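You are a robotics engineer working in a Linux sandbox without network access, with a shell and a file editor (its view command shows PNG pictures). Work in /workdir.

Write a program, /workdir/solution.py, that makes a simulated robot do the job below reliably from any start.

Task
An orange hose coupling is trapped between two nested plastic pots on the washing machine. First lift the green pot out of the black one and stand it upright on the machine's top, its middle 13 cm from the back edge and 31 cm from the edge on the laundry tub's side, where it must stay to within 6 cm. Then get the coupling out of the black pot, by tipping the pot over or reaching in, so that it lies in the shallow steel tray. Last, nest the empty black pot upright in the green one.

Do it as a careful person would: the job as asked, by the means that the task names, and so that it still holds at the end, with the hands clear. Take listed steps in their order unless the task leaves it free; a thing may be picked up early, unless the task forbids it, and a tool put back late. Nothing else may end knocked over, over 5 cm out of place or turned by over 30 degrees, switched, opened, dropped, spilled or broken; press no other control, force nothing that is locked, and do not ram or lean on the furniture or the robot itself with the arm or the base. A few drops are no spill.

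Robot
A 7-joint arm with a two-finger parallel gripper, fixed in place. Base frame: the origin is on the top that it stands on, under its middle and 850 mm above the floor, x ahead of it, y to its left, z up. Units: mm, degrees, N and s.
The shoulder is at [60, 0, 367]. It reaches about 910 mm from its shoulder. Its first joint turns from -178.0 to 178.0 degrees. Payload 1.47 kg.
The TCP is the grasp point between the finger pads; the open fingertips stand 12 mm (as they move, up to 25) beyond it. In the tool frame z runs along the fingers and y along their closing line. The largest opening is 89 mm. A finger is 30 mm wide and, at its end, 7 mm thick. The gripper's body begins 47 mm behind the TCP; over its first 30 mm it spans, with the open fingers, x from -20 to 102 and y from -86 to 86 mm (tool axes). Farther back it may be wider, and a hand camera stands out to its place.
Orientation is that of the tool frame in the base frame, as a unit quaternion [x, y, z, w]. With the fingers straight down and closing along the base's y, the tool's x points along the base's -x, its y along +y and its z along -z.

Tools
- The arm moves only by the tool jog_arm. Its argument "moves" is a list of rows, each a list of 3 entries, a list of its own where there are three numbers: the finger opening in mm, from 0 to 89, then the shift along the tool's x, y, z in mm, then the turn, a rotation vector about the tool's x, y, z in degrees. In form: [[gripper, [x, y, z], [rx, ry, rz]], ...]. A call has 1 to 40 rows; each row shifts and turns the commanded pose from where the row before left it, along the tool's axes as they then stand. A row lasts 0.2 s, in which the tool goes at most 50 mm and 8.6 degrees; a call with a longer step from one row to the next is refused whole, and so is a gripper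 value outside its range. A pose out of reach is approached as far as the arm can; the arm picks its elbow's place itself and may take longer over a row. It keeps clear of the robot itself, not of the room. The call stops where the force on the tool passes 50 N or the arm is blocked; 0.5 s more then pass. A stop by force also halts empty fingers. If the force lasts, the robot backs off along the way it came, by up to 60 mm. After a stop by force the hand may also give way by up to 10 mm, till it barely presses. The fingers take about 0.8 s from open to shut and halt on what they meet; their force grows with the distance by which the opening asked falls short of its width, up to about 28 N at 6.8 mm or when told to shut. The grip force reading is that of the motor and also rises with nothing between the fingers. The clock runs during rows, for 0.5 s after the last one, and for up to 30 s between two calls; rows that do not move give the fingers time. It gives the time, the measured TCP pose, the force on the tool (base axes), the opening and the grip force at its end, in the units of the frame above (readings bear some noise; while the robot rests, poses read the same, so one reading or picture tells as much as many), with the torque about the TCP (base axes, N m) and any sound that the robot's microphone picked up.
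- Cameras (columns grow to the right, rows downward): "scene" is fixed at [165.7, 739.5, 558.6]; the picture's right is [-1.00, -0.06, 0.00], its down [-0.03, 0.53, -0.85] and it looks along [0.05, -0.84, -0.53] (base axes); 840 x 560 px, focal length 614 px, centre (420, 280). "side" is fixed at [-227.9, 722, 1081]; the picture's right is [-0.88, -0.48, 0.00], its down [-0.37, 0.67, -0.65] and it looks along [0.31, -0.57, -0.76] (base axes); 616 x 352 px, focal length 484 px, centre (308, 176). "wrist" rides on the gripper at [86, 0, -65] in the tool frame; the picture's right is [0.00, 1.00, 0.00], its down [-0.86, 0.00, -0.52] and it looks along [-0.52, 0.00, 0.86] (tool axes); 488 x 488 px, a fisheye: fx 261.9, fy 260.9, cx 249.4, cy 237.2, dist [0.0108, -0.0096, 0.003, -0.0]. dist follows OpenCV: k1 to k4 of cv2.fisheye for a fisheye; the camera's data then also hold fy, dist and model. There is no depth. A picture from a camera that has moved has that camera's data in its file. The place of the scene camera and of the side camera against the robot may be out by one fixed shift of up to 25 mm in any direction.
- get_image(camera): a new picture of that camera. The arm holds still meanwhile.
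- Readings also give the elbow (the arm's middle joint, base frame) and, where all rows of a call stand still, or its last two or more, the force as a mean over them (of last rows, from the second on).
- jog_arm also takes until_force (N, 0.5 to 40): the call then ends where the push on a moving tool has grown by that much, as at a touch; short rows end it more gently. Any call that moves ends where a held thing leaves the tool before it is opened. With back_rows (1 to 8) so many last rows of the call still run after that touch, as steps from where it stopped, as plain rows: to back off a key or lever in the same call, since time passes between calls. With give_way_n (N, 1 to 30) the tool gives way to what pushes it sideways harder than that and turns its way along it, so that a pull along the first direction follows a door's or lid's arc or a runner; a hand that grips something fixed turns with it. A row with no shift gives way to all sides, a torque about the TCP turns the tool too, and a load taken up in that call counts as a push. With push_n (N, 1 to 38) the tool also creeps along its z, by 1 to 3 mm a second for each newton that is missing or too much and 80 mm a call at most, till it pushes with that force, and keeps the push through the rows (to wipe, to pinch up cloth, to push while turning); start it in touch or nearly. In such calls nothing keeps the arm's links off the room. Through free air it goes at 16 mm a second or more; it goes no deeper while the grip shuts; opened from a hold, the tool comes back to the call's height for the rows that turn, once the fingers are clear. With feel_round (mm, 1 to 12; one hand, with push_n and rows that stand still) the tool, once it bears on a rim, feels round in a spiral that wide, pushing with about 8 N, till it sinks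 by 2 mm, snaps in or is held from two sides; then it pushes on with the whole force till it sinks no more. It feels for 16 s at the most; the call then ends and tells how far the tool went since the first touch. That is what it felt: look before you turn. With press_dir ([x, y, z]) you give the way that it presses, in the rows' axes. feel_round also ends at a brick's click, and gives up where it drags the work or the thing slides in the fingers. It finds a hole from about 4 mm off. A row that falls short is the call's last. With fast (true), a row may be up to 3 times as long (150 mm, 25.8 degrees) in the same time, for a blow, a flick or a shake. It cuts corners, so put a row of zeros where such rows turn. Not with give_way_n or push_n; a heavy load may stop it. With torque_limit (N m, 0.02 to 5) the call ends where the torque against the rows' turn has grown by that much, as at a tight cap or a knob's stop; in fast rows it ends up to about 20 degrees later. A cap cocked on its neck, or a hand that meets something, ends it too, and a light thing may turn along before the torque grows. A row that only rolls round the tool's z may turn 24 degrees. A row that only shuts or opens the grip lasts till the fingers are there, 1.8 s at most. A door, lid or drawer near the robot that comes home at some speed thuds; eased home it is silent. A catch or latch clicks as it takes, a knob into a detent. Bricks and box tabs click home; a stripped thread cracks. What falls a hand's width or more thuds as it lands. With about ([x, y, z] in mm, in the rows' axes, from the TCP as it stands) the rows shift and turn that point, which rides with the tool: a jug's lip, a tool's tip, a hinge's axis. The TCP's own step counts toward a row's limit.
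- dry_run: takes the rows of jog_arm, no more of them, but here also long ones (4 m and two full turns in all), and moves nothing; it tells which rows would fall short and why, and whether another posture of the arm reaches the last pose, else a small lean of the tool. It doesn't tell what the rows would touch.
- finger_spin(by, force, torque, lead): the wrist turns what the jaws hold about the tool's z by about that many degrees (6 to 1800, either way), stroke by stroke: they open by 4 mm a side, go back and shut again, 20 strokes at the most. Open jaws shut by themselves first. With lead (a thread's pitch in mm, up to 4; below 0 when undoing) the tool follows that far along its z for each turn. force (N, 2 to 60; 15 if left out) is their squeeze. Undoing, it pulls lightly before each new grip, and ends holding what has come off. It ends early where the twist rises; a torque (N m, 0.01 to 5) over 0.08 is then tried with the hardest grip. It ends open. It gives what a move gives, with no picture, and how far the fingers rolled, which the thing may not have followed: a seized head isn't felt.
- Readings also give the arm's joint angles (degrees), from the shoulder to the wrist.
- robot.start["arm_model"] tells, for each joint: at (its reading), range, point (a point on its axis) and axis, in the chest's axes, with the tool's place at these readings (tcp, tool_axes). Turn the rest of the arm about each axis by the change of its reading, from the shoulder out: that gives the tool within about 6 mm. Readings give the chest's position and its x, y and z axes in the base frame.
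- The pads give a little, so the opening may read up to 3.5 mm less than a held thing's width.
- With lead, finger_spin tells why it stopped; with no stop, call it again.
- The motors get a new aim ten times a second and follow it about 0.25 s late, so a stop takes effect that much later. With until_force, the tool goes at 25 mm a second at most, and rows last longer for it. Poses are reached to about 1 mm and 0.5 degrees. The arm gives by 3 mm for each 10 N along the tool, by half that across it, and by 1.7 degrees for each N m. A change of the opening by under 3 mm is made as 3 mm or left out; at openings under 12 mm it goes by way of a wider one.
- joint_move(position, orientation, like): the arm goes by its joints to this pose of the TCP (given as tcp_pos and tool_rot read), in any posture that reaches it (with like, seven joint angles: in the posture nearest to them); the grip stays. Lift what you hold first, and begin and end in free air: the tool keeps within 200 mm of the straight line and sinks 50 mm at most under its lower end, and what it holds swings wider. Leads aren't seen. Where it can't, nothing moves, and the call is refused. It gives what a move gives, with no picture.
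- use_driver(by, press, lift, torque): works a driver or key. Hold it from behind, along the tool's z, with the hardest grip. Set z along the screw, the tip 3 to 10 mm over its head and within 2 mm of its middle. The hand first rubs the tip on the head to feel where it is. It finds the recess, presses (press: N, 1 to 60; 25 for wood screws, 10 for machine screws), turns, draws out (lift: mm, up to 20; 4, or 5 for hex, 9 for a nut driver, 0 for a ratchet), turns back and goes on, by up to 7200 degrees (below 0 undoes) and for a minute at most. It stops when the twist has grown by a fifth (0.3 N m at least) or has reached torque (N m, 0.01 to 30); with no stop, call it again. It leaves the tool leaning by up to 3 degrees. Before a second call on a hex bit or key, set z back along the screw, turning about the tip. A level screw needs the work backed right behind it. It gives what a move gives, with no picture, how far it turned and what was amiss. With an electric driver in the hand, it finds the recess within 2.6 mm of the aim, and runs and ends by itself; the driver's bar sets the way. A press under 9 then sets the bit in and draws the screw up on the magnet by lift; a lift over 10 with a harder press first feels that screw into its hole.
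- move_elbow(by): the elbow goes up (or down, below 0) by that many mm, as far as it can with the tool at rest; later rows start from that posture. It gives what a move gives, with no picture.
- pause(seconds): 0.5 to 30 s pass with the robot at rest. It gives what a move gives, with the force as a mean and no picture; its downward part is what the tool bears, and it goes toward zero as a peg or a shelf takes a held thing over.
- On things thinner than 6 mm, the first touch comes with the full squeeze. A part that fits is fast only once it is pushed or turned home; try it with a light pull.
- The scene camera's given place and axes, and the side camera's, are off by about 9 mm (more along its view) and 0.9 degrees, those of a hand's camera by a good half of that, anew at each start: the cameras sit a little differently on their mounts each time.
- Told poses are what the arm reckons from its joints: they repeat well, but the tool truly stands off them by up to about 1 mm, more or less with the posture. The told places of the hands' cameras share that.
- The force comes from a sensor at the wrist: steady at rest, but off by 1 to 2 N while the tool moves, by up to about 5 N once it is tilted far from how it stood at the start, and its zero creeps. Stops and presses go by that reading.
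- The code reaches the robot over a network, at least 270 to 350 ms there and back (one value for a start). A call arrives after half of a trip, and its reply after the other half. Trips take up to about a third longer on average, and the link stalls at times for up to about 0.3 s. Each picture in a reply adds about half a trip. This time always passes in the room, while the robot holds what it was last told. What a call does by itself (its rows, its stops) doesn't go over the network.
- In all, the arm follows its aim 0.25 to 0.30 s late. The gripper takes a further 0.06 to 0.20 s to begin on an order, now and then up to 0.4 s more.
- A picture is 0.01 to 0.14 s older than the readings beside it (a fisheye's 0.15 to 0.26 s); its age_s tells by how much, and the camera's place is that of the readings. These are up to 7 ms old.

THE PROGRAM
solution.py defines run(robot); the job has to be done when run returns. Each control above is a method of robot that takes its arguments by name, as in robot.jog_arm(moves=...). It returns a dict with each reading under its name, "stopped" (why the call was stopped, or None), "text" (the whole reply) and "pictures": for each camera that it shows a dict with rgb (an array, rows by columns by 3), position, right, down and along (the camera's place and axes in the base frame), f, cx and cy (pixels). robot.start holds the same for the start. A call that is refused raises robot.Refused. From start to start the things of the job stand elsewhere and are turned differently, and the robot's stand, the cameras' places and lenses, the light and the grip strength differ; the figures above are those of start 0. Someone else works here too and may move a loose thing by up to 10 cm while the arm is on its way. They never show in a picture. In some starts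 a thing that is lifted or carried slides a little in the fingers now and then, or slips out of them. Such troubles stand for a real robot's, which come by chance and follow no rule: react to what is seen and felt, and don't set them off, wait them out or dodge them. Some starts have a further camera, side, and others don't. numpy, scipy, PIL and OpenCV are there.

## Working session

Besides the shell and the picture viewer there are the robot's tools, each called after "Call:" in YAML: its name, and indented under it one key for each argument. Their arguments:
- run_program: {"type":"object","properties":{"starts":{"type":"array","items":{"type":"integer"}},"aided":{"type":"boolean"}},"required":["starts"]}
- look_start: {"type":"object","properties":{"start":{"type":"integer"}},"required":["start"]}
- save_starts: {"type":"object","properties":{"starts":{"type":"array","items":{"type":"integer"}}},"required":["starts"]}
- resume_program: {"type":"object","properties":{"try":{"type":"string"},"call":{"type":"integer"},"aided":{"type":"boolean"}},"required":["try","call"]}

Start 0 reads:
time: 0.0
tcp_pos: [481.1, 30.8, 388.4]
tool_rot: [0.0, 1.0, 0.0, 0.0]
ft_force: [0.0, 0.0, 0.0]
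wrist_torque: [0.0, 0.0, 0.0]
grip_width: 88.8
gripper_force: 0.0
joint angles: [88.5, -38.3, -65.2, 116.2, -34.5, 83.5, -146.6]
elbow: [103.0, -166.1, 611.1]
chest position: [0.0, -0.0, 367.0]
chest axes: [[1.0, 0.0002, 0.0], [-0.0002, 1.0, 0.0], [0.0, 0.0, 1.0]]
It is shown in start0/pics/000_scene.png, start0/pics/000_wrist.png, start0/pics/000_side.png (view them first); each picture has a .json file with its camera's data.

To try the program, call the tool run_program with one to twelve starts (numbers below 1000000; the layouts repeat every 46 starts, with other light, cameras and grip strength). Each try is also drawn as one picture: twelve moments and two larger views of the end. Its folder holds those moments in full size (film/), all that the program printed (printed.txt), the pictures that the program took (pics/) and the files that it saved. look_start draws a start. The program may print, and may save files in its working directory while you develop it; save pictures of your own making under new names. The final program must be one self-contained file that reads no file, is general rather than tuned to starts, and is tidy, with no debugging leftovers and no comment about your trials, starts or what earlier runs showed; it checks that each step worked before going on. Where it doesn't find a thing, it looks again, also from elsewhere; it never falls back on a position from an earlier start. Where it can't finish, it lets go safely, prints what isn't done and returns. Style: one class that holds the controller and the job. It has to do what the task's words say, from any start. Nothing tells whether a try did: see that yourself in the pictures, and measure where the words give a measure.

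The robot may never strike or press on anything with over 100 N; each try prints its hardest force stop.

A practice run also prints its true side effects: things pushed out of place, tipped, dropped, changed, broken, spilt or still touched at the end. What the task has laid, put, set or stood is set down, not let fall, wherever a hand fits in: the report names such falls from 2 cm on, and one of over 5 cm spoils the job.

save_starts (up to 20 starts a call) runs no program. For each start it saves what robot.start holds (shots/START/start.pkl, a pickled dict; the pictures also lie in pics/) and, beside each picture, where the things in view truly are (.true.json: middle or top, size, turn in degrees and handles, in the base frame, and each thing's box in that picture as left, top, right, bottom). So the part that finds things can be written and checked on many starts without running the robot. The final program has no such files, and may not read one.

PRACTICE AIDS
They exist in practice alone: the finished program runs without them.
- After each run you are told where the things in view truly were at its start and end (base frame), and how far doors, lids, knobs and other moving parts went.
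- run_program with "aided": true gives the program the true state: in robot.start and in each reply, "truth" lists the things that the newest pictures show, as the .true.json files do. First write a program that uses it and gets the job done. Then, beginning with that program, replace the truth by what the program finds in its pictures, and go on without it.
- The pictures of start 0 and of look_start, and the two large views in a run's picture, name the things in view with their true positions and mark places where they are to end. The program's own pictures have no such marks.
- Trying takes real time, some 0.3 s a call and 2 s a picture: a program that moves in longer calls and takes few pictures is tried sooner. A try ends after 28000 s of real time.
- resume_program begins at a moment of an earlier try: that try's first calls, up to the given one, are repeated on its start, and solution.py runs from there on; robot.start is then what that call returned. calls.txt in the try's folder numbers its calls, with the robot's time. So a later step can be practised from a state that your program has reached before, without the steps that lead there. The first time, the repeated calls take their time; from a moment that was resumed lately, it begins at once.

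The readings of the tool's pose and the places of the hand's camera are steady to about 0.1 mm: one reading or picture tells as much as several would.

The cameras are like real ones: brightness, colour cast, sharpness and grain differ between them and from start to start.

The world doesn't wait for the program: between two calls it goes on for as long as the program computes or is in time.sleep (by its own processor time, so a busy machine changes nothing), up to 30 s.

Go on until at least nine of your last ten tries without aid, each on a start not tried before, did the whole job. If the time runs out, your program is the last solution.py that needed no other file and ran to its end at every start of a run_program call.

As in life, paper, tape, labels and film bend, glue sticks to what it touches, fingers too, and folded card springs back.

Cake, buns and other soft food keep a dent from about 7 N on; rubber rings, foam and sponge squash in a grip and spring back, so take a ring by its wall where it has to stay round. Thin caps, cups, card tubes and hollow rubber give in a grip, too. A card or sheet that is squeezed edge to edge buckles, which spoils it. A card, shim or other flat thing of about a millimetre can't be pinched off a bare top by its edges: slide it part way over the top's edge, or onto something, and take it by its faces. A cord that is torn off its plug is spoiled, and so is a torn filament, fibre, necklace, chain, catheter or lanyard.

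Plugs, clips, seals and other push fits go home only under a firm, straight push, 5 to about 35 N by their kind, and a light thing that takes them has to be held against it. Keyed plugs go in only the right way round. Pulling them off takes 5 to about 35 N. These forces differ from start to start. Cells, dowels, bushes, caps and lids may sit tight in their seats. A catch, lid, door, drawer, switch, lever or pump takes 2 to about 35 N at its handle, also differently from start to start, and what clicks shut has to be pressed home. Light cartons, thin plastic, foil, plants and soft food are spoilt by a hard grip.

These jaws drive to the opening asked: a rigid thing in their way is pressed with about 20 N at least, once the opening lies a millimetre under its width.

```bash
cd /workdir; ls -laR . | head -50; cat start0/pics/*.json; nproc; free -g; python3 -V; python3 -c "import cv2, scipy, numpy; print(cv2.__version__, scipy.__version__, numpy.__version__)"; pip list 2>/dev/null
```

```text
.:
total 16
drwxr-xr-x  4 agent agent 4096 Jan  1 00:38 .
drwxr-xr-x 22 root  root  4096 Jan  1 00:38 ..
drwxr-xr-x  2 agent agent 4096 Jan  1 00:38 pics
drwxr-xr-x  3 agent agent 4096 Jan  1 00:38 start0

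./pics:
total 8
drwxr-xr-x 2 agent agent 4096 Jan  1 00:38 .
drwxr-xr-x 4 agent agent 4096 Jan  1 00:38 ..

./start0:
total 12
drwxr-xr-x 3 agent agent 4096 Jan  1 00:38 .
drwxr-xr-x 4 agent agent 4096 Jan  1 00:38 ..
drwxr-xr-x 2 agent agent 4096 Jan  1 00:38 pics

./start0/pics:
total 1288
drwxr-xr-x 2 agent agent   4096 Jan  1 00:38 .
drwxr-xr-x 3 agent agent   4096 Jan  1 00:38 ..
-rw-r--r-- 1 agent agent    196 Jan  1  1970 000_scene.json
-rw-r--r-- 1 agent agent 628014 Jan  1  1970 000_scene.png
-rw-r--r-- 1 agent agent    197 Jan  1  1970 000_side.json
-rw-r--r-- 1 agent agent 340871 Jan  1  1970 000_side.png
-rw-r--r-- 1 agent agent    264 Jan  1  1970 000_wrist.json
-rw-r--r-- 1 agent agent 321509 Jan  1  1970 000_wrist.png
{"position": [165.7, 739.5, 558.6], "right": [-0.9981, -0.0622, 0.0], "down": [-0.0333, 0.5333, -0.8452], "along": [0.0526, -0.8436, -0.5344], "f": 614.0, "cx": 420.0, "cy": 280.0, "age_s": 0.065}{"position": [-227.9, 722.0, 1081.0], "right": [-0.8756, -0.4831, 0.0], "down": [-0.3676, 0.6663, -0.6488], "along": [0.3134, -0.5681, -0.761], "f": 483.6, "cx": 308.0, "cy": 176.0, "age_s": 0.068}{"position": [394.8, 31.8, 453.2], "right": [0.0002, 1.0, 0.0007], "down": [0.8564, -0.0006, 0.5163], "along": [0.5163, 0.0005, -0.8564], "f": 261.9, "cx": 249.4, "cy": 237.2, "fy": 260.9, "dist": [0.0108, -0.0096, 0.003, -0.0], "model": "fisheye", "age_s": 0.218}2
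               total        used        free      shared  buff/cache   available
Mem:               3           0           3           0           0           3
Swap:              0           0           0
Python 3.13.15
4.12.0 1.16.1 2.3.5
```

View /workdir/start0/pics/000_scene.png

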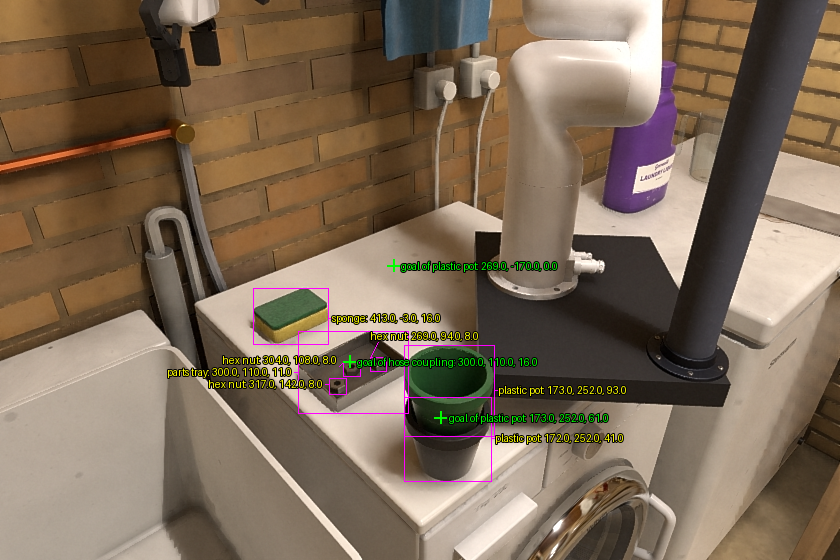

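View /workdir/start0/pics/000_wrist.png

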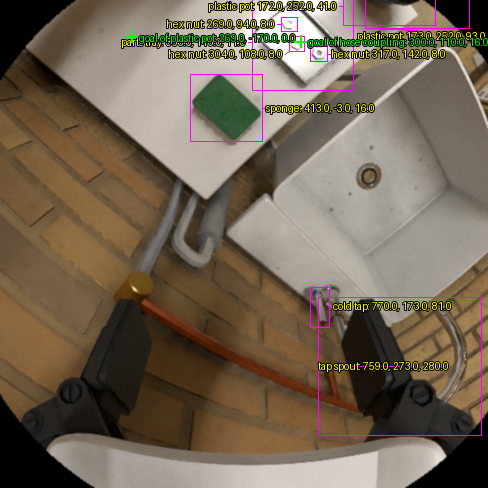

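View /workdir/start0/pics/000_side.png

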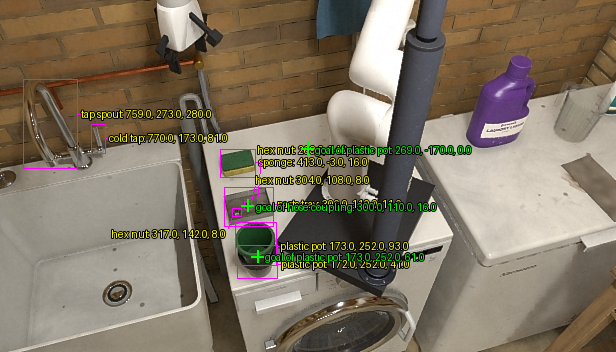

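Call:
save_starts:
  starts: [0,1,2,3,4,5,6,7,8,9,10,11,12,13,14,15,16,17,18,19]

```text
shots/0: start.pkl, pics/000_scene.true.json, pics/000_wrist.true.json, pics/000_side.true.json
shots/1: start.pkl, pics/000_scene.true.json, pics/000_wrist.true.json, pics/000_side.true.json
shots/2: start.pkl, pics/000_scene.true.json, pics/000_wrist.true.json, pics/000_side.true.json
shots/3: start.pkl, pics/000_scene.true.json, pics/000_wrist.true.json, pics/000_side.true.json
shots/4: start.pkl, pics/000_scene.true.json, pics/000_wrist.true.json, pics/000_side.true.json
shots/5: start.pkl, pics/000_scene.true.json, pics/000_wrist.true.json, pics/000_side.true.json
shots/6: start.pkl, pics/000_scene.true.json, pics/000_wrist.true.json, pics/000_side.true.json
shots/7: start.pkl, pics/000_scene.true.json, pics/000_wrist.true.json, pics/000_side.true.json
shots/8: start.pkl, pics/000_scene.true.json, pics/000_wrist.true.json, pics/000_side.true.json
shots/9: start.pkl, pics/000_scene.true.json, pics/000_wrist.true.json, pics/000_side.true.json
shots/10: start.pkl, pics/000_scene.true.json, pics/000_wrist.true.json, pics/000_side.true.json
shots/11: start.pkl, pics/000_scene.true.json, pics/000_wrist.true.json, pics/000_side.true.json
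shots/12: start.pkl, pics/000_scene.true.json, pics/000_wrist.true.json, pics/000_side.true.json
shots/13: start.pkl, pics/000_scene.true.json, pics/000_wrist.true.json, pics/000_side.true.json
shots/14: start.pkl, pics/000_scene.true.json, pics/000_wrist.true.json, pics/000_side.true.json
shots/15: start.pkl, pics/000_scene.true.json, pics/000_wrist.true.json, pics/000_side.true.json
shots/16: start.pkl, pics/000_scene.true.json, pics/000_wrist.true.json, pics/000_side.true.json
shots/17: start.pkl, pics/000_scene.true.json, pics/000_wrist.true.json, pics/000_side.true.json
shots/18: start.pkl, pics/000_scene.true.json, pics/000_wrist.true.json, pics/000_side.true.json
shots/19: start.pkl, pics/000_scene.true.json, pics/000_wrist.true.json, pics/000_side.true.json
```

```bash
cd /workdir; ls shots/0 shots/0/pics; cat shots/0/pics/000_scene.true.json; echo; python3 -c "
import pickle
d=pickle.load(open('shots/0/start.pkl','rb'))
for k,v in d.items():
    if k=='pictures':
        for c,p in v.items(): print(c,{a:(b if a!='rgb' else b.shape) for a,b in p.items()})
    else: print(k,v)
"
```

```text
shots/0:
pics
start.pkl

shots/0/pics:
000_scene.json
000_scene.png
000_scene.true.json
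000_side.json
000_side.png
000_side.true.json
000_wrist.json
000_wrist.png
000_wrist.true.json
{"time_s": 0.0, "things": [{"name": "plastic pot", "centre": [173.0, 252.0, 93.0], "size": [87.0, 87.0, 81.0], "yaw": -135.0, "tilt": 0, "foot_top_z": [52.0, 133.0], "box": [404, 345, 494, 436]}, {"name": "washing machine top", "top": [180.0, -67.0, 0.0], "size": [580.0, 530.0], "yaw": -135.0}, {"name": "parts tray", "centre": [300.0, 110.0, 11.0], "size": [120.0, 90.0, 22.0], "yaw": -135.0, "tilt": 0, "foot_top_z": [0.0, 22.0], "box": [298, 331, 408, 413]}, {"name": "plastic pot", "centre": [172.0, 252.0, 41.0], "size": [87.0, 87.0, 81.0], "yaw": -135.0, "tilt": 0, "foot_top_z": [0.0, 81.0], "box": [404, 397, 491, 481]}, {"name": "sponge", "centre": [413.0, -3.0, 16.0], "corners": [[402.0, -56.0, 3.0], [466.0, 8.0, 3.0], [423.0, 50.0, 3.0], [360.0, -13.0, 29.0]], "top_z": 32.0, "box": [253, 288, 328, 344]}, {"name": "tap spout", "centre": [759.0, 273.0, 280.0], "handles": [[680.0, 352.0, 243.0]], "moves": "turns", "axis": [0.0, 0.0, 1.0], "pivot": [815.0, 218.0, 100.0], "now": 0.0, "shut_open": [0.0, 60.0]}, {"name": "hex nut", "centre": [304.0, 108.0, 8.0], "size": [23.0, 20.0, 10.0], "yaw": -115.0, "tilt": 0, "foot_top_z": [3.0, 13.0], "box": [343, 362, 360, 376]}, {"name": "hex nut", "centre": [317.0, 142.0, 8.0], "size": [23.0, 20.0, 10.0], "yaw": -135.0, "tilt": 0, "foot_top_z": [3.0, 13.0], "box": [329, 378, 346, 394]}, {"name": "hex nut", "centre": [269.0, 94.0, 8.0], "size": [23.0, 20.0, 10.0], "yaw": -95.0, "tilt": 0, "foot_top_z": [3.0, 13.0], "box": [370, 357, 386, 371]}, {"name": "cold tap", "centre": [770.0, 173.0, 81.0], "handles": [[764.0, 167.0, 125.0]], "moves": "turns", "axis": [-0.71, -0.71, 0.0], "pivot": [786.0, 189.0, 60.0], "now": 0.0, "shut_open": [0.0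, 85.0]}]}
stopped None
text time: 0.0
tcp_pos: [481.1, 30.8, 388.4]
tool_rot: [0.0, 1.0, 0.0, 0.0]
ft_force: [0.0, 0.0, 0.0]
wrist_torque: [0.0, 0.0, 0.0]
grip_width: 88.8
gripper_force: 0.0
joint angles: [88.5, -38.3, -65.2, 116.2, -34.5, 83.5, -146.6]
elbow: [103.0, -166.1, 611.1]
chest position: [0.0, -0.0, 367.0]
chest axes: [[1.0, 0.0002, 0.0], [-0.0002, 1.0, 0.0], [0.0, 0.0, 1.0]]
time 0.0
tcp_pos [481.1, 30.8, 388.4]
tool_rot [0.0, 1.0, 0.0, 0.0]
ft_force [0.0, 0.0, 0.0]
wrist_torque [0.0, 0.0, 0.0]
grip_width 88.8
gripper_force 0.0
joint angles [88.5, -38.3, -65.2, 116.2, -34.5, 83.5, -146.6]
elbow [103.0, -166.1, 611.1]
chest position [0.0, -0.0, 367.0]
chest axes [[1.0, 0.0002, 0.0], [-0.0002, 1.0, 0.0], [0.0, 0.0, 1.0]]
scene {'position': array([165.7, 739.5, 558.6]), 'right': array([-0.9981, -0.0622,  0.    ]), 'down': array([-0.0333,  0.5333, -0.8452]), 'along': array([ 0.0526, -0.8436, -0.5344]), 'f': 614.0, 'cx': 420.0, 'cy': 280.0, 'age_s': 0.065, 'rgb': (560, 840, 3)}
wrist {'position': array([394.8,  31.8, 453.2]), 'right': array([2.e-04, 1.e+00, 7.e-04]), 'down': array([ 8.564e-01, -6.000e-04,  5.163e-01]), 'along': array([ 5.163e-01,  5.000e-04, -8.564e-01]), 'f': 261.9, 'cx': 249.4, 'cy': 237.2, 'fy': 260.9, 'dist': array([ 0.0108, -0.0096,  0.003 , -0.    ]), 'model': 'fisheye', 'age_s': 0.218, 'rgb': (488, 488, 3)}
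side {'position': array([-227.9,  722. , 1081. ]), 'right': array([-0.8756, -0.4831,  0.    ]), 'down': array([-0.3676,  0.6663, -0.6488]), 'along': array([ 0.3134, -0.5681, -0.761 ]), 'f': 483.6, 'cx': 308.0, 'cy': 176.0, 'age_s': 0.068, 'rgb': (352, 616, 3)}
arm_model {'at': [88.46, -38.31, -65.2, 116.22, -34.53, 83.5, -146.59], 'range': [[-175.0, 175.0], [-116.0, 118.0], [-175.0, 175.0], [-3.0, 181.0], [-175.0, 175.0], [-95.0, 178.0], [-175.0, 175.0]], 'point': [[60.0, 0.0, 0.0], [60.0, 0.0, 0.0], [55.1, -181.6, 229.9], [103.2, -165.6, 243.6], [417.5, -10.9, 268.2], [417.5, -10.9, 268.2], [481.0, 30.9, 171.2]], 'axis': [[0.0, 0.0, 1.0], [-0.9996, 0.027, 0.0], [-0.0167, -0.6197, 0.7846], [-0.4002, 0.7233, 0.5628], [0.8294, 0.547, -0.1133], [-0.5506, 0.8348, -0.0005], [0.0002, -0.0004, -1.0]], 'slides': [False, False, False, False, False, False, False], 'tcp': [481.0, 30.8, 21.4], 'tool_axes': [[-1.0, 0.0, -0.0002], [0.0, 1.0, -0.0004], [0.0002, -0.0004, -1.0]]}
```

Call:
save_starts:
  starts: [20,21,22,23,24,25,26,27,28,29]

```text
shots/20: start.pkl, pics/000_scene.true.json, pics/000_wrist.true.json, pics/000_side.true.json
shots/21: start.pkl, pics/000_scene.true.json, pics/000_wrist.true.json, pics/000_side.true.json
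shots/22: start.pkl, pics/000_scene.true.json, pics/000_wrist.true.json, pics/000_side.true.json
shots/23: start.pkl, pics/000_scene.true.json, pics/000_wrist.true.json, pics/000_side.true.json
shots/24: start.pkl, pics/000_scene.true.json, pics/000_wrist.true.json, pics/000_side.true.json
shots/25: start.pkl, pics/000_scene.true.json, pics/000_wrist.true.json, pics/000_side.true.json
shots/26: start.pkl, pics/000_scene.true.json, pics/000_wrist.true.json, pics/000_side.true.json
shots/27: start.pkl, pics/000_scene.true.json, pics/000_wrist.true.json, pics/000_side.true.json
shots/28: start.pkl, pics/000_scene.true.json, pics/000_wrist.true.json, pics/000_side.true.json
shots/29: start.pkl, pics/000_scene.true.json, pics/000_wrist.true.json, pics/000_side.true.json
```

```bash
cd /workdir; cat > tool_list.py <<'E'
import json,pickle,glob,numpy as np,sys
for s in sorted(int(x.split('/')[1]) for x in glob.glob('shots/*')):
    d=pickle.load(open(f'shots/{s}/start.pkl','rb'))
    th={}
    t=json.load(open(f'shots/{s}/pics/000_scene.true.json'))['things']
    print(s,'tcp',d['tcp_pos'],d['tool_rot'],d['joint angles'],list(d['pictures']), d['pictures']['scene']['position'],d['pictures']['scene']['rgb'].shape,d['pictures']['scene']['f'])
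    for x in t:
        if x['name'] in('tap spout','cold tap','hex nut'):continue
        print('    ',x['name'],x.get('centre',x.get('top')),x.get('size'),x.get('yaw'),x.get('tilt'),x.get('foot_top_z'))
E
python3 tool_list.py
python3 -c "
from PIL import Image
for k in range(2):
    W=Image.new('RGB',(1680,1400))
    for i in range(15):
        im=Image.open(f'shots/{k*15+i}/pics/000_scene.png').resize((420,280)) if 0 else Image.open(f'shots/{k*15+i}/pics/000_scene.png').resize((560,280*560//420*3//4))
        W.paste(im,((i%3)*560,(i//3)*280))
    W.save(f'/tmp/m{k}.png')
"
```

```text
0 tcp [481.1, 30.8, 388.4] [0.0, 1.0, 0.0, 0.0] [88.5, -38.3, -65.2, 116.2, -34.5, 83.5, -146.6] ['scene', 'wrist', 'side'] [165.7 739.5 558.6] (560, 840, 3) 614.0
     plastic pot [173.0, 252.0, 93.0] [87.0, 87.0, 81.0] -135.0 0 [52.0, 133.0]
     washing machine top [180.0, -67.0, 0.0] [580.0, 530.0] -135.0 None None
     parts tray [300.0, 110.0, 11.0] [120.0, 90.0, 22.0] -135.0 0 [0.0, 22.0]
     plastic pot [172.0, 252.0, 41.0] [87.0, 87.0, 81.0] -135.0 0 [0.0, 81.0]
     sponge [413.0, -3.0, 16.0] None None None None
1 tcp [149.6, 24.0, 188.3] [0.972, 0.155, -0.179, 0.003] [8.7, -58.5, 5.7, 180.9, 5.2, 78.2, -9.3] ['scene', 'wrist', 'side'] [497.  778.3 446.2] (560, 840, 3) 573.7
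     plastic pot [186.0, 228.0, 93.0] [87.0, 87.0, 81.0] -135.0 0 [52.0, 133.0]
     washing machine top [180.0, 4.0, 0.0] [580.0, 530.0] -135.0 None None
     parts tray [313.0, 87.0, 11.0] [120.0, 90.0, 22.0] -135.0 0 [0.0, 22.0]
     plastic pot [186.0, 228.0, 41.0] [87.0, 87.0, 81.0] -135.0 0 [0.0, 81.0]
     sponge [426.0, -26.0, 16.0] None None None None
     washing machine program dial [-21.0, 212.0, -73.0] None None None None
     washing machine soap drawer [172.0, 275.0, -80.0] None None None None
     hand towel [209.0, -272.0, 447.0] None None None None
2 tcp [422.9, 274.2, 387.9] [-0.001, 1.0, 0.0, 0.001] [32.3, -4.7, 4.6, 112.2, 0.3, 72.4, -143.3] ['scene', 'wrist', 'side'] [-611.3  838.2  522.2] (560, 840, 3) 769.3
     plastic pot [235.0, 331.0, 93.0] [87.0, 87.0, 81.0] -135.0 0 [52.0, 133.0]
     washing machine top [251.0, 4.0, 0.0] [580.0, 530.0] -135.0 None None
     parts tray [362.0, 190.0, 11.0] [120.0, 90.0, 22.0] -135.0 0 [0.0, 22.0]
     plastic pot [235.0, 331.0, 41.0] [87.0, 87.0, 81.0] -135.0 0 [0.0, 81.0]
     sponge [475.0, 76.0, 16.0] None None None None
3 tcp [311.6, -76.2, 326.2] [-0.001, 1.0, -0.001, 0.0] [-72.8, -61.0, 41.7, 150.3, 35.7, 84.4, 126.5] ['scene', 'wrist', 'side'] [ 90.1 833.9 567.5] (560, 840, 3) 584.6
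     plastic pot [200.0, 242.0, 93.0] [87.0, 87.0, 81.0] -135.0 0 [52.0, 133.0]
     washing machine top [216.0, 39.0, 0.0] [580.0, 530.0] -135.0 None None
     parts tray [327.0, 101.0, 11.0] [120.0, 90.0, 22.0] -135.0 0 [0.0, 22.0]
     plastic pot [200.0, 243.0, 41.0] [87.0, 87.0, 81.0] -135.0 0 [0.0, 81.0]
     hand towel [245.0, -236.0, 447.0] None None None None
     sponge [441.0, -12.0, 16.0] None None None None
4 tcp [388.7, -95.9, 365.5] [0.0, 1.0, 0.0, 0.001] [-22.8, -26.4, 5.5, 135.6, 2.6, 70.6, 161.3] ['scene', 'wrist', 'side'] [163.  774.8 555.8] (560, 840, 3) 585.4
     plastic pot [292.0, 203.0, 93.0] [87.0, 87.0, 81.0] -135.0 0 [52.0, 133.0]
     washing machine top [216.0, -32.0, 0.0] [580.0, 530.0] -135.0 None None
     parts tray [419.0, 62.0, 11.0] [120.0, 90.0, 22.0] -135.0 0 [0.0, 22.0]
     plastic pot [292.0, 203.0, 41.0] [87.0, 87.0, 81.0] -135.0 0 [0.0, 81.0]
     hand towel [244.0, -307.0, 447.0] None None None None
     sponge [532.0, -52.0, 16.0] None None None None
5 tcp [337.0, 130.7, 420.2] [0.0, 1.0, -0.001, 0.0] [58.8, -38.1, -23.9, 131.6, -14.6, 84.2, -138.9] ['scene', 'wrist', 'side'] [224.7 820.1 407.6] (560, 840, 3) 538.0
     plastic pot [199.0, 296.0, 93.0] [87.0, 87.0, 81.0] -135.0 0 [52.0, 133.0]
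     washing machine top [216.0, -32.0, 0.0] [580.0, 530.0] -135.0 None None
     parts tray [326.0, 155.0, 11.0] [120.0, 90.0, 22.0] -135.0 0 [0.0, 22.0]
     plastic pot [199.0, 296.0, 41.0] [87.0, 87.0, 81.0] -135.0 0 [0.0, 81.0]
     sponge [439.0, 42.0, 16.0] None None None None
     hand towel [244.0, -307.0, 447.0] None None None None
6 tcp [251.2, 267.8, 367.7] [0.0, 1.0, 0.0, 0.0] [43.2, -29.4, 9.3, 137.3, 4.8, 71.9, -130.1] ['scene', 'wrist', 'side'] [889.3 470.9 575.5] (560, 840, 3) 716.2
     plastic pot [237.0, 208.0, 93.0] [87.0, 87.0, 81.0] -135.0 0 [52.0, 133.0]
     washing machine top [251.0, 4.0, 0.0] [580.0, 530.0] -135.0 None None
     parts tray [364.0, 67.0, 11.0] [120.0, 90.0, 22.0] -135.0 0 [0.0, 22.0]
     plastic pot [237.0, 209.0, 41.0] [87.0, 87.0, 81.0] -135.0 0 [0.0, 81.0]
     washing machine soap drawer [242.0, 275.0, -80.0] None None None None
7 tcp [373.7, -13.7, 387.4] [0.0, 1.0, -0.001, -0.001] [71.6, -59.5, -47.3, 133.0, -39.4, 94.8, -141.0] ['scene', 'wrist', 'side'] [199.  777.8 432.4] (560, 840, 3) 547.9
     plastic pot [259.0, 231.0, 93.0] [87.0, 87.0, 81.0] -135.0 0 [52.0, 133.0]
     washing machine top [180.0, -67.0, 0.0] [580.0, 530.0] -135.0 None None
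     parts tray [387.0, 90.0, 11.0] [120.0, 90.0, 22.0] -135.0 0 [0.0, 22.0]
     plastic pot [259.0, 231.0, 41.0] [87.0, 87.0, 81.0] -135.0 0 [0.0, 81.0]
     hand towel [209.0, -342.0, 447.0] None None None None
     sponge [500.0, -23.0, 16.0] None None None None
8 tcp [404.2, 348.9, 382.3] [0.0, 1.0, 0.0, 0.0] [38.3, 2.3, 7.2, 105.1, -0.3, 72.6, -134.4] ['scene', 'wrist', 'side'] [ 45.7 807.2 576. ] (560, 840, 3) 678.2
     plastic pot [206.0, 288.0, 93.0] [87.0, 87.0, 81.0] -135.0 0 [52.0, 133.0]
     washing machine top [216.0, -32.0, 0.0] [580.0, 530.0] -135.0 None None
     parts tray [334.0, 147.0, 11.0] [120.0, 90.0, 22.0] -135.0 0 [0.0, 22.0]
     plastic pot [206.0, 289.0, 41.0] [87.0, 87.0, 81.0] -135.0 0 [0.0, 81.0]
9 tcp [400.4, 354.0, 346.6] [0.0, 1.0, 0.001, 0.001] [40.5, 3.3, 5.8, 109.8, -0.4, 66.8, -133.6] ['scene', 'wrist', 'side'] [213.8 857.7 413.4] (560, 840, 3) 556.4
     plastic pot [229.0, 201.0, 93.0] [87.0, 87.0, 81.0] -135.0 0 [52.0, 133.0]
     washing machine top [251.0, 4.0, 0.0] [580.0, 530.0] -135.0 None None
     parts tray [356.0, 59.0, 11.0] [120.0, 90.0, 22.0] -135.0 0 [0.0, 22.0]
     plastic pot [229.0, 201.0, 41.0] [87.0, 87.0, 81.0] -135.0 0 [0.0, 81.0]
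10 tcp [355.7, 52.3, 412.1] [0.0, 1.0, 0.0, 0.0] [74.1, -53.5, -40.5, 131.9, -31.6, 93.2, -134.9] ['scene', 'wrist', 'side'] [ -81.2 1074.   728. ] (560, 840, 3) 769.3
     plastic pot [243.0, 214.0, 93.0] [87.0, 87.0, 81.0] -135.0 0 [52.0, 133.0]
     washing machine top [251.0, 4.0, 0.0] [580.0, 530.0] -135.0 None None
     parts tray [370.0, 73.0, 11.0] [120.0, 90.0, 22.0] -135.0 0 [0.0, 22.0]
     plastic pot [243.0, 214.0, 41.0] [87.0, 87.0, 81.0] -135.0 0 [0.0, 81.0]
     hand towel [280.0, -272.0, 447.0] None None None None
     sponge [483.0, -40.0, 16.0] None None None None
11 tcp [334.4, 148.4, 354.9] [0.0, 1.0, 0.0, 0.001] [60.2, -36.5, -25.8, 141.3, -15.8, 73.0, -136.3] ['scene', 'wrist', 'side'] [324.3 791.9 478.3] (560, 840, 3) 558.4
     plastic pot [296.0, 199.0, 93.0] [87.0, 87.0, 81.0] -135.0 0 [52.0, 133.0]
     washing machine top [216.0, -32.0, 0.0] [580.0, 530.0] -135.0 None None
     parts tray [424.0, 57.0, 11.0] [120.0, 90.0, 22.0] -135.0 0 [0.0, 22.0]
     plastic pot [296.0, 199.0, 41.0] [87.0, 87.0, 81.0] -135.0 0 [0.0, 81.0]
     sponge [537.0, -56.0, 16.0] None None None None
12 tcp [391.7, 4.5, 393.1] [0.0, 1.0, 0.0, 0.0] [54.3, -40.5, -39.8, 131.7, -24.7, 82.3, -154.6] ['scene', 'wrist', 'side'] [-574.   793.3  686.4] (560, 840, 3) 769.3
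     plastic pot [327.0, 298.0, 93.0] [87.0, 87.0, 81.0] -135.0 0 [52.0, 133.0]
     washing machine top [251.0, 4.0, 0.0] [580.0, 530.0] -135.0 None None
     parts tray [454.0, 157.0, 11.0] [120.0, 90.0, 22.0] -135.0 0 [0.0, 22.0]
     plastic pot [327.0, 298.0, 41.0] [87.0, 87.0, 81.0] -135.0 0 [0.0, 81.0]
     hand towel [280.0, -272.0, 447.0] None None None None
     sponge [567.0, 44.0, 16.0] None None None None
13 tcp [376.8, 212.5, 414.8] [0.005, 1.0, -0.001, 0.001] [56.1, -20.2, -18.6, 121.6, -6.6, 77.7, -139.5] ['scene', 'wrist', 'side'] [ 70.1 806.5 550.3] (560, 840, 3) 605.2
     plastic pot [198.0, 297.0, 93.0] [87.0, 87.0, 81.0] -135.0 0 [52.0, 133.0]
     washing machine top [180.0, 4.0, 0.0] [580.0, 530.0] -135.0 None None
     parts tray [325.0, 156.0, 11.0] [120.0, 90.0, 22.0] -135.0 0 [0.0, 22.0]
     plastic pot [198.0, 297.0, 41.0] [87.0, 87.0, 81.0] -135.0 0 [0.0, 81.0]
     sponge [438.0, 43.0, 16.0] None None None None
14 tcp [301.9, -107.1, 392.1] [0.0, 1.0, 0.0, 0.0] [-83.6, -59.9, 36.7, 139.7, 31.2, 93.7, 119.1] ['scene', 'wrist', 'side'] [802.8 584.3 550.6] (560, 840, 3) 672.8
     plastic pot [267.0, 238.0, 93.0] [87.0, 87.0, 81.0] -135.0 0 [52.0, 133.0]
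     washing machine top [251.0, 4.0, 0.0] [580.0, 530.0] -135.0 None None
     parts tray [394.0, 97.0, 11.0] [120.0, 90.0, 22.0] -135.0 0 [0.0, 22.0]
     plastic pot [267.0, 238.0, 41.0] [87.0, 87.0, 81.0] -135.0 0 [0.0, 81.0]
     hand towel [280.0, -271.0, 447.0] None None None None
     sponge [507.0, -16.0, 16.0] None None None None
15 tcp [414.7, 16.9, 453.4] [-0.001, 1.0, -0.001, 0.0] [78.6, -46.2, -48.2, 116.7, -32.9, 96.9, -143.7] ['scene', 'wrist', 'side'] [ 995.2 -225.6  496. ] (560, 840, 3) 687.8
     plastic pot [284.0, 30.0, 93.0] [87.0, 87.0, 81.0] 180.0 0 [52.0, 133.0]
     washing machine top [180.0, -125.0, 0.0] [580.0, 530.0] 180.0 None None
     parts tray [274.0, -160.0, 11.0] [120.0, 90.0, 22.0] 180.0 0 [0.0, 22.0]
     plastic pot [284.0, 30.0, 41.0] [87.0, 87.0, 81.0] 180.0 0 [0.0, 81.0]
16 tcp [382.1, 57.7, 394.1] [0.0, 1.0, 0.0, 0.0] [69.0, -44.5, -42.3, 131.8, -28.3, 85.0, -141.2] ['scene', 'wrist', 'side'] [162.7 891.8 391.2] (560, 840, 3) 544.2
     plastic pot [288.0, 330.0, 93.0] [87.0, 87.0, 81.0] -135.0 0 [52.0, 133.0]
     washing machine top [216.0, 39.0, 0.0] [580.0, 530.0] -135.0 None None
     parts tray [415.0, 189.0, 11.0] [120.0, 90.0, 22.0] -135.0 0 [0.0, 22.0]
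     plastic pot [288.0, 330.0, 41.0] [87.0, 87.0, 81.0] -135.0 0 [0.0, 81.0]
     hand towel [244.0, -236.0, 447.0] None None None None
     sponge [528.0, 76.0, 16.0] None None None None
17 tcp [324.1, 380.5, 346.7] [0.0, 1.0, 0.0, 0.0] [49.4, -2.0, 5.8, 115.9, 0.2, 66.1, -125.0] ['scene', 'wrist', 'side'] [-455.1  544.7  475.4] (560, 840, 3) 728.5
     plastic pot [211.0, 253.0, 93.0] [87.0, 87.0, 81.0] -135.0 0 [52.0, 133.0]
     washing machine top [216.0, 39.0, 0.0] [580.0, 530.0] -135.0 None None
     parts tray [338.0, 112.0, 11.0] [120.0, 90.0, 22.0] -135.0 0 [0.0, 22.0]
     plastic pot [211.0, 253.0, 41.0] [87.0, 87.0, 81.0] -135.0 0 [0.0, 81.0]
     washing machine soap drawer [207.0, 310.0, -80.0] None None None None
18 tcp [316.1, 331.8, 360.5] [0.0, 1.0, 0.0, 0.001] [43.6, -10.9, 8.1, 123.0, 1.6, 67.8, -128.9] ['scene', 'wrist', 'side'] [-347.9  608.7  483.7] (560, 840, 3) 719.5
     plastic pot [327.0, 239.0, 93.0] [87.0, 87.0, 81.0] -135.0 0 [52.0, 133.0]
     washing machine top [251.0, 4.0, 0.0] [580.0, 530.0] -135.0 None None
     parts tray [454.0, 98.0, 11.0] [120.0, 90.0, 22.0] -135.0 0 [0.0, 22.0]
     plastic pot [327.0, 239.0, 41.0] [87.0, 87.0, 81.0] -135.0 0 [0.0, 81.0]
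19 tcp [316.4, -53.5, 455.7] [-0.001, 1.0, 0.0, 0.0] [-88.5, -65.0, 35.8, 127.3, 34.1, 109.2, 121.0] ['scene', 'wrist', 'side'] [486.5 820.5 485.1] (560, 840, 3) 574.0
     plastic pot [206.0, 248.0, 93.0] [87.0, 87.0, 81.0] -135.0 0 [52.0, 133.0]
     washing machine top [216.0, 39.0, 0.0] [580.0, 530.0] -135.0 None None
     parts tray [333.0, 107.0, 11.0] [120.0, 90.0, 22.0] -135.0 0 [0.0, 22.0]
     plastic pot [206.0, 248.0, 41.0] [87.0, 87.0, 81.0] -135.0 0 [0.0, 81.0]
     hand towel [244.0, -236.0, 447.0] None None None None
20 tcp [388.7, 364.1, 456.1] [0.0, 1.0, 0.0, 0.0] [42.2, 2.7, 6.0, 92.6, -0.3, 84.7, -131.9] ['scene', 'wrist', 'side'] [-372.2  639.1  407.3] (560, 840, 3) 695.5
     plastic pot [204.0, 291.0, 93.0] [87.0, 87.0, 81.0] -135.0 0 [52.0, 133.0]
     washing machine top [216.0, -32.0, 0.0] [580.0, 530.0] -135.0 None None
     parts tray [331.0, 150.0, 11.0] [120.0, 90.0, 22.0] -135.0 0 [0.0, 22.0]
     plastic pot [204.0, 291.0, 41.0] [87.0, 87.0, 81.0] -135.0 0 [0.0, 81.0]
21 tcp [355.5, 141.0, 410.3] [0.0, 1.0, 0.0, 0.0] [62.4, -34.6, -27.8, 130.3, -15.5, 81.4, -138.6] ['scene', 'wrist', 'side'] [ 62.1 805.7 419.4] (560, 840, 3) 563.0
     plastic pot [285.0, 210.0, 93.0] [87.0, 87.0, 81.0] -135.0 0 [52.0, 133.0]
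     washing machine top [216.0, -32.0, 0.0] [580.0, 530.0] -135.0 None None
     parts tray [412.0, 69.0, 11.0] [120.0, 90.0, 22.0] -135.0 0 [0.0, 22.0]
     plastic pot [285.0, 210.0, 41.0] [87.0, 87.0, 81.0] -135.0 0 [0.0, 81.0]
22 tcp [144.3, 339.7, 427.9] [0.001, 1.0, 0.0, 0.0] [67.4, -25.3, 6.8, 124.5, 3.0, 80.7, -106.8] ['scene', 'wrist', 'side'] [598.9 679.2 571.8] (560, 840, 3) 643.0
     plastic pot [197.0, 239.0, 93.0] [87.0, 87.0, 81.0] -135.0 0 [52.0, 133.0]
     washing machine top [180.0, 4.0, 0.0] [580.0, 530.0] -135.0 None None
     parts tray [324.0, 98.0, 11.0] [120.0, 90.0, 22.0] -135.0 0 [0.0, 22.0]
     plastic pot [197.0, 239.0, 41.0] [87.0, 87.0, 81.0] -135.0 0 [0.0, 81.0]
23 tcp [217.7, 354.6, 378.6] [0.0, 1.0, 0.0, 0.0] [59.4, -17.4, 5.8, 126.1, 1.8, 71.2, -115.6] ['scene', 'wrist', 'side'] [-305.1  657.2  454.7] (560, 840, 3) 679.0
     plastic pot [240.0, 212.0, 93.0] [87.0, 87.0, 81.0] -135.0 0 [52.0, 133.0]
     washing machine top [251.0, 4.0, 0.0] [580.0, 530.0] -135.0 None None
     parts tray [368.0, 71.0, 11.0] [120.0, 90.0, 22.0] -135.0 0 [0.0, 22.0]
     plastic pot [240.0, 212.0, 41.0] [87.0, 87.0, 81.0] -135.0 0 [0.0, 81.0]
24 tcp [353.4, 233.2, 446.7] [0.001, 1.0, 0.001, 0.0] [46.5, -20.2, -6.5, 117.3, -2.2, 82.7, -139.3] ['scene', 'wrist', 'side'] [151.2 767.3 573.1] (560, 840, 3) 594.0
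     plastic pot [231.0, 203.0, 93.0] [87.0, 87.0, 81.0] -135.0 0 [52.0, 133.0]
     washing machine top [216.0, -32.0, 0.0] [580.0, 530.0] -135.0 None None
     parts tray [358.0, 62.0, 11.0] [120.0, 90.0, 22.0] -135.0 0 [0.0, 22.0]
     plastic pot [231.0, 203.0, 41.0] [87.0, 87.0, 81.0] -135.0 0 [0.0, 81.0]
25 tcp [406.5, 115.4, 355.2] [0.0, 1.0, -0.001, 0.0] [71.1, -31.2, -44.1, 132.3, -22.3, 72.5, -141.6] ['scene', 'wrist', 'side'] [721.1 599.9 556.8] (560, 840, 3) 687.6
     plastic pot [260.0, 302.0, 93.0] [87.0, 87.0, 81.0] -135.0 0 [52.0, 133.0]
     washing machine top [180.0, 4.0, 0.0] [580.0, 530.0] -135.0 None None
     parts tray [387.0, 161.0, 11.0] [120.0, 90.0, 22.0] -135.0 0 [0.0, 22.0]
     plastic pot [260.0, 302.0, 41.0] [87.0, 87.0, 81.0] -135.0 0 [0.0, 81.0]
     sponge [500.0, 47.0, 16.0] None None None None
     hand towel [209.0, -272.0, 447.0] None None None None
26 tcp [488.4, 216.1, 375.8] [0.0, 1.0, 0.0, 0.001] [20.6, 0.4, 6.2, 108.5, -0.1, 71.1, -153.2] ['scene', 'wrist', 'side'] [305.3 853.3 401.7] (560, 840, 3) 549.8
     plastic pot [223.0, 195.0, 93.0] [87.0, 87.0, 81.0] -135.0 0 [52.0, 133.0]
     washing machine top [251.0, 4.0, 0.0] [580.0, 530.0] -135.0 None None
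     parts tray [351.0, 54.0, 11.0] [120.0, 90.0, 22.0] -135.0 0 [0.0, 22.0]
     plastic pot [223.0, 195.0, 41.0] [87.0, 87.0, 81.0] -135.0 0 [0.0, 81.0]
27 tcp [363.4, 390.7, 385.4] [-0.002, 1.0, 0.0, 0.001] [45.4, 3.2, 7.0, 103.6, -0.5, 73.2, -127.7] ['scene', 'wrist', 'side'] [-188.6  808.6  463.3] (560, 840, 3) 652.7
     plastic pot [197.0, 298.0, 93.0] [87.0, 87.0, 81.0] -135.0 0 [52.0, 133.0]
     washing machine top [180.0, 4.0, 0.0] [580.0, 530.0] -135.0 None None
     parts tray [324.0, 157.0, 11.0] [120.0, 90.0, 22.0] -135.0 0 [0.0, 22.0]
     plastic pot [197.0, 298.0, 41.0] [87.0, 87.0, 81.0] -135.0 0 [0.0, 81.0]
28 tcp [160.2, 481.6, 384.7] [0.0, 1.0, 0.0, 0.0] [72.6, 2.6, 5.7, 104.4, -0.3, 73.0, -101.6] ['scene', 'wrist', 'side'] [806.7 553.  586.5] (560, 840, 3) 710.5
     plastic pot [191.0, 233.0, 93.0] [87.0, 87.0, 81.0] -135.0 0 [52.0, 133.0]
     washing machine top [216.0, 39.0, 0.0] [580.0, 530.0] -135.0 None None
     parts tray [318.0, 92.0, 11.0] [120.0, 90.0, 22.0] -135.0 0 [0.0, 22.0]
     plastic pot [191.0, 233.0, 41.0] [87.0, 87.0, 81.0] -135.0 0 [0.0, 81.0]
29 tcp [389.0, 114.0, 405.6] [-0.001, 1.0, -0.001, 0.001] [72.0, -36.0, -39.9, 127.5, -22.5, 82.2, -138.9] ['scene', 'wrist', 'side'] [809.1 598.5 508.3] (560, 840, 3) 648.5
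     plastic pot [216.0, 187.0, 93.0] [87.0, 87.0, 81.0] -135.0 0 [52.0, 133.0]
     washing machine top [251.0, 4.0, 0.0] [580.0, 530.0] -135.0 None None
     parts tray [343.0, 46.0, 11.0] [120.0, 90.0, 22.0] -135.0 0 [0.0, 22.0]
     plastic pot [216.0, 187.0, 41.0] [87.0, 87.0, 81.0] -135.0 0 [0.0, 81.0]
     hand towel [280.0, -272.0, 447.0] None None None None
     sponge [456.0, -67.0, 16.0] None None None None
```

```bash
cd /workdir; python3 -c "
from PIL import Image, ImageDraw
for k in range(2):
    W=Image.new('RGB',(1680,1865))
    for i in range(15):
        im=Image.open(f'shots/{k*15+i}/pics/000_scene.png').resize((560,373))
        ImageDraw.Draw(im).text((5,5),str(k*15+i),fill=(255,255,0))
        W.paste(im,((i%3)*560,(i//3)*373))
    W.save(f'/tmp/m{k}.png')
"
```

```text
(no output)
```

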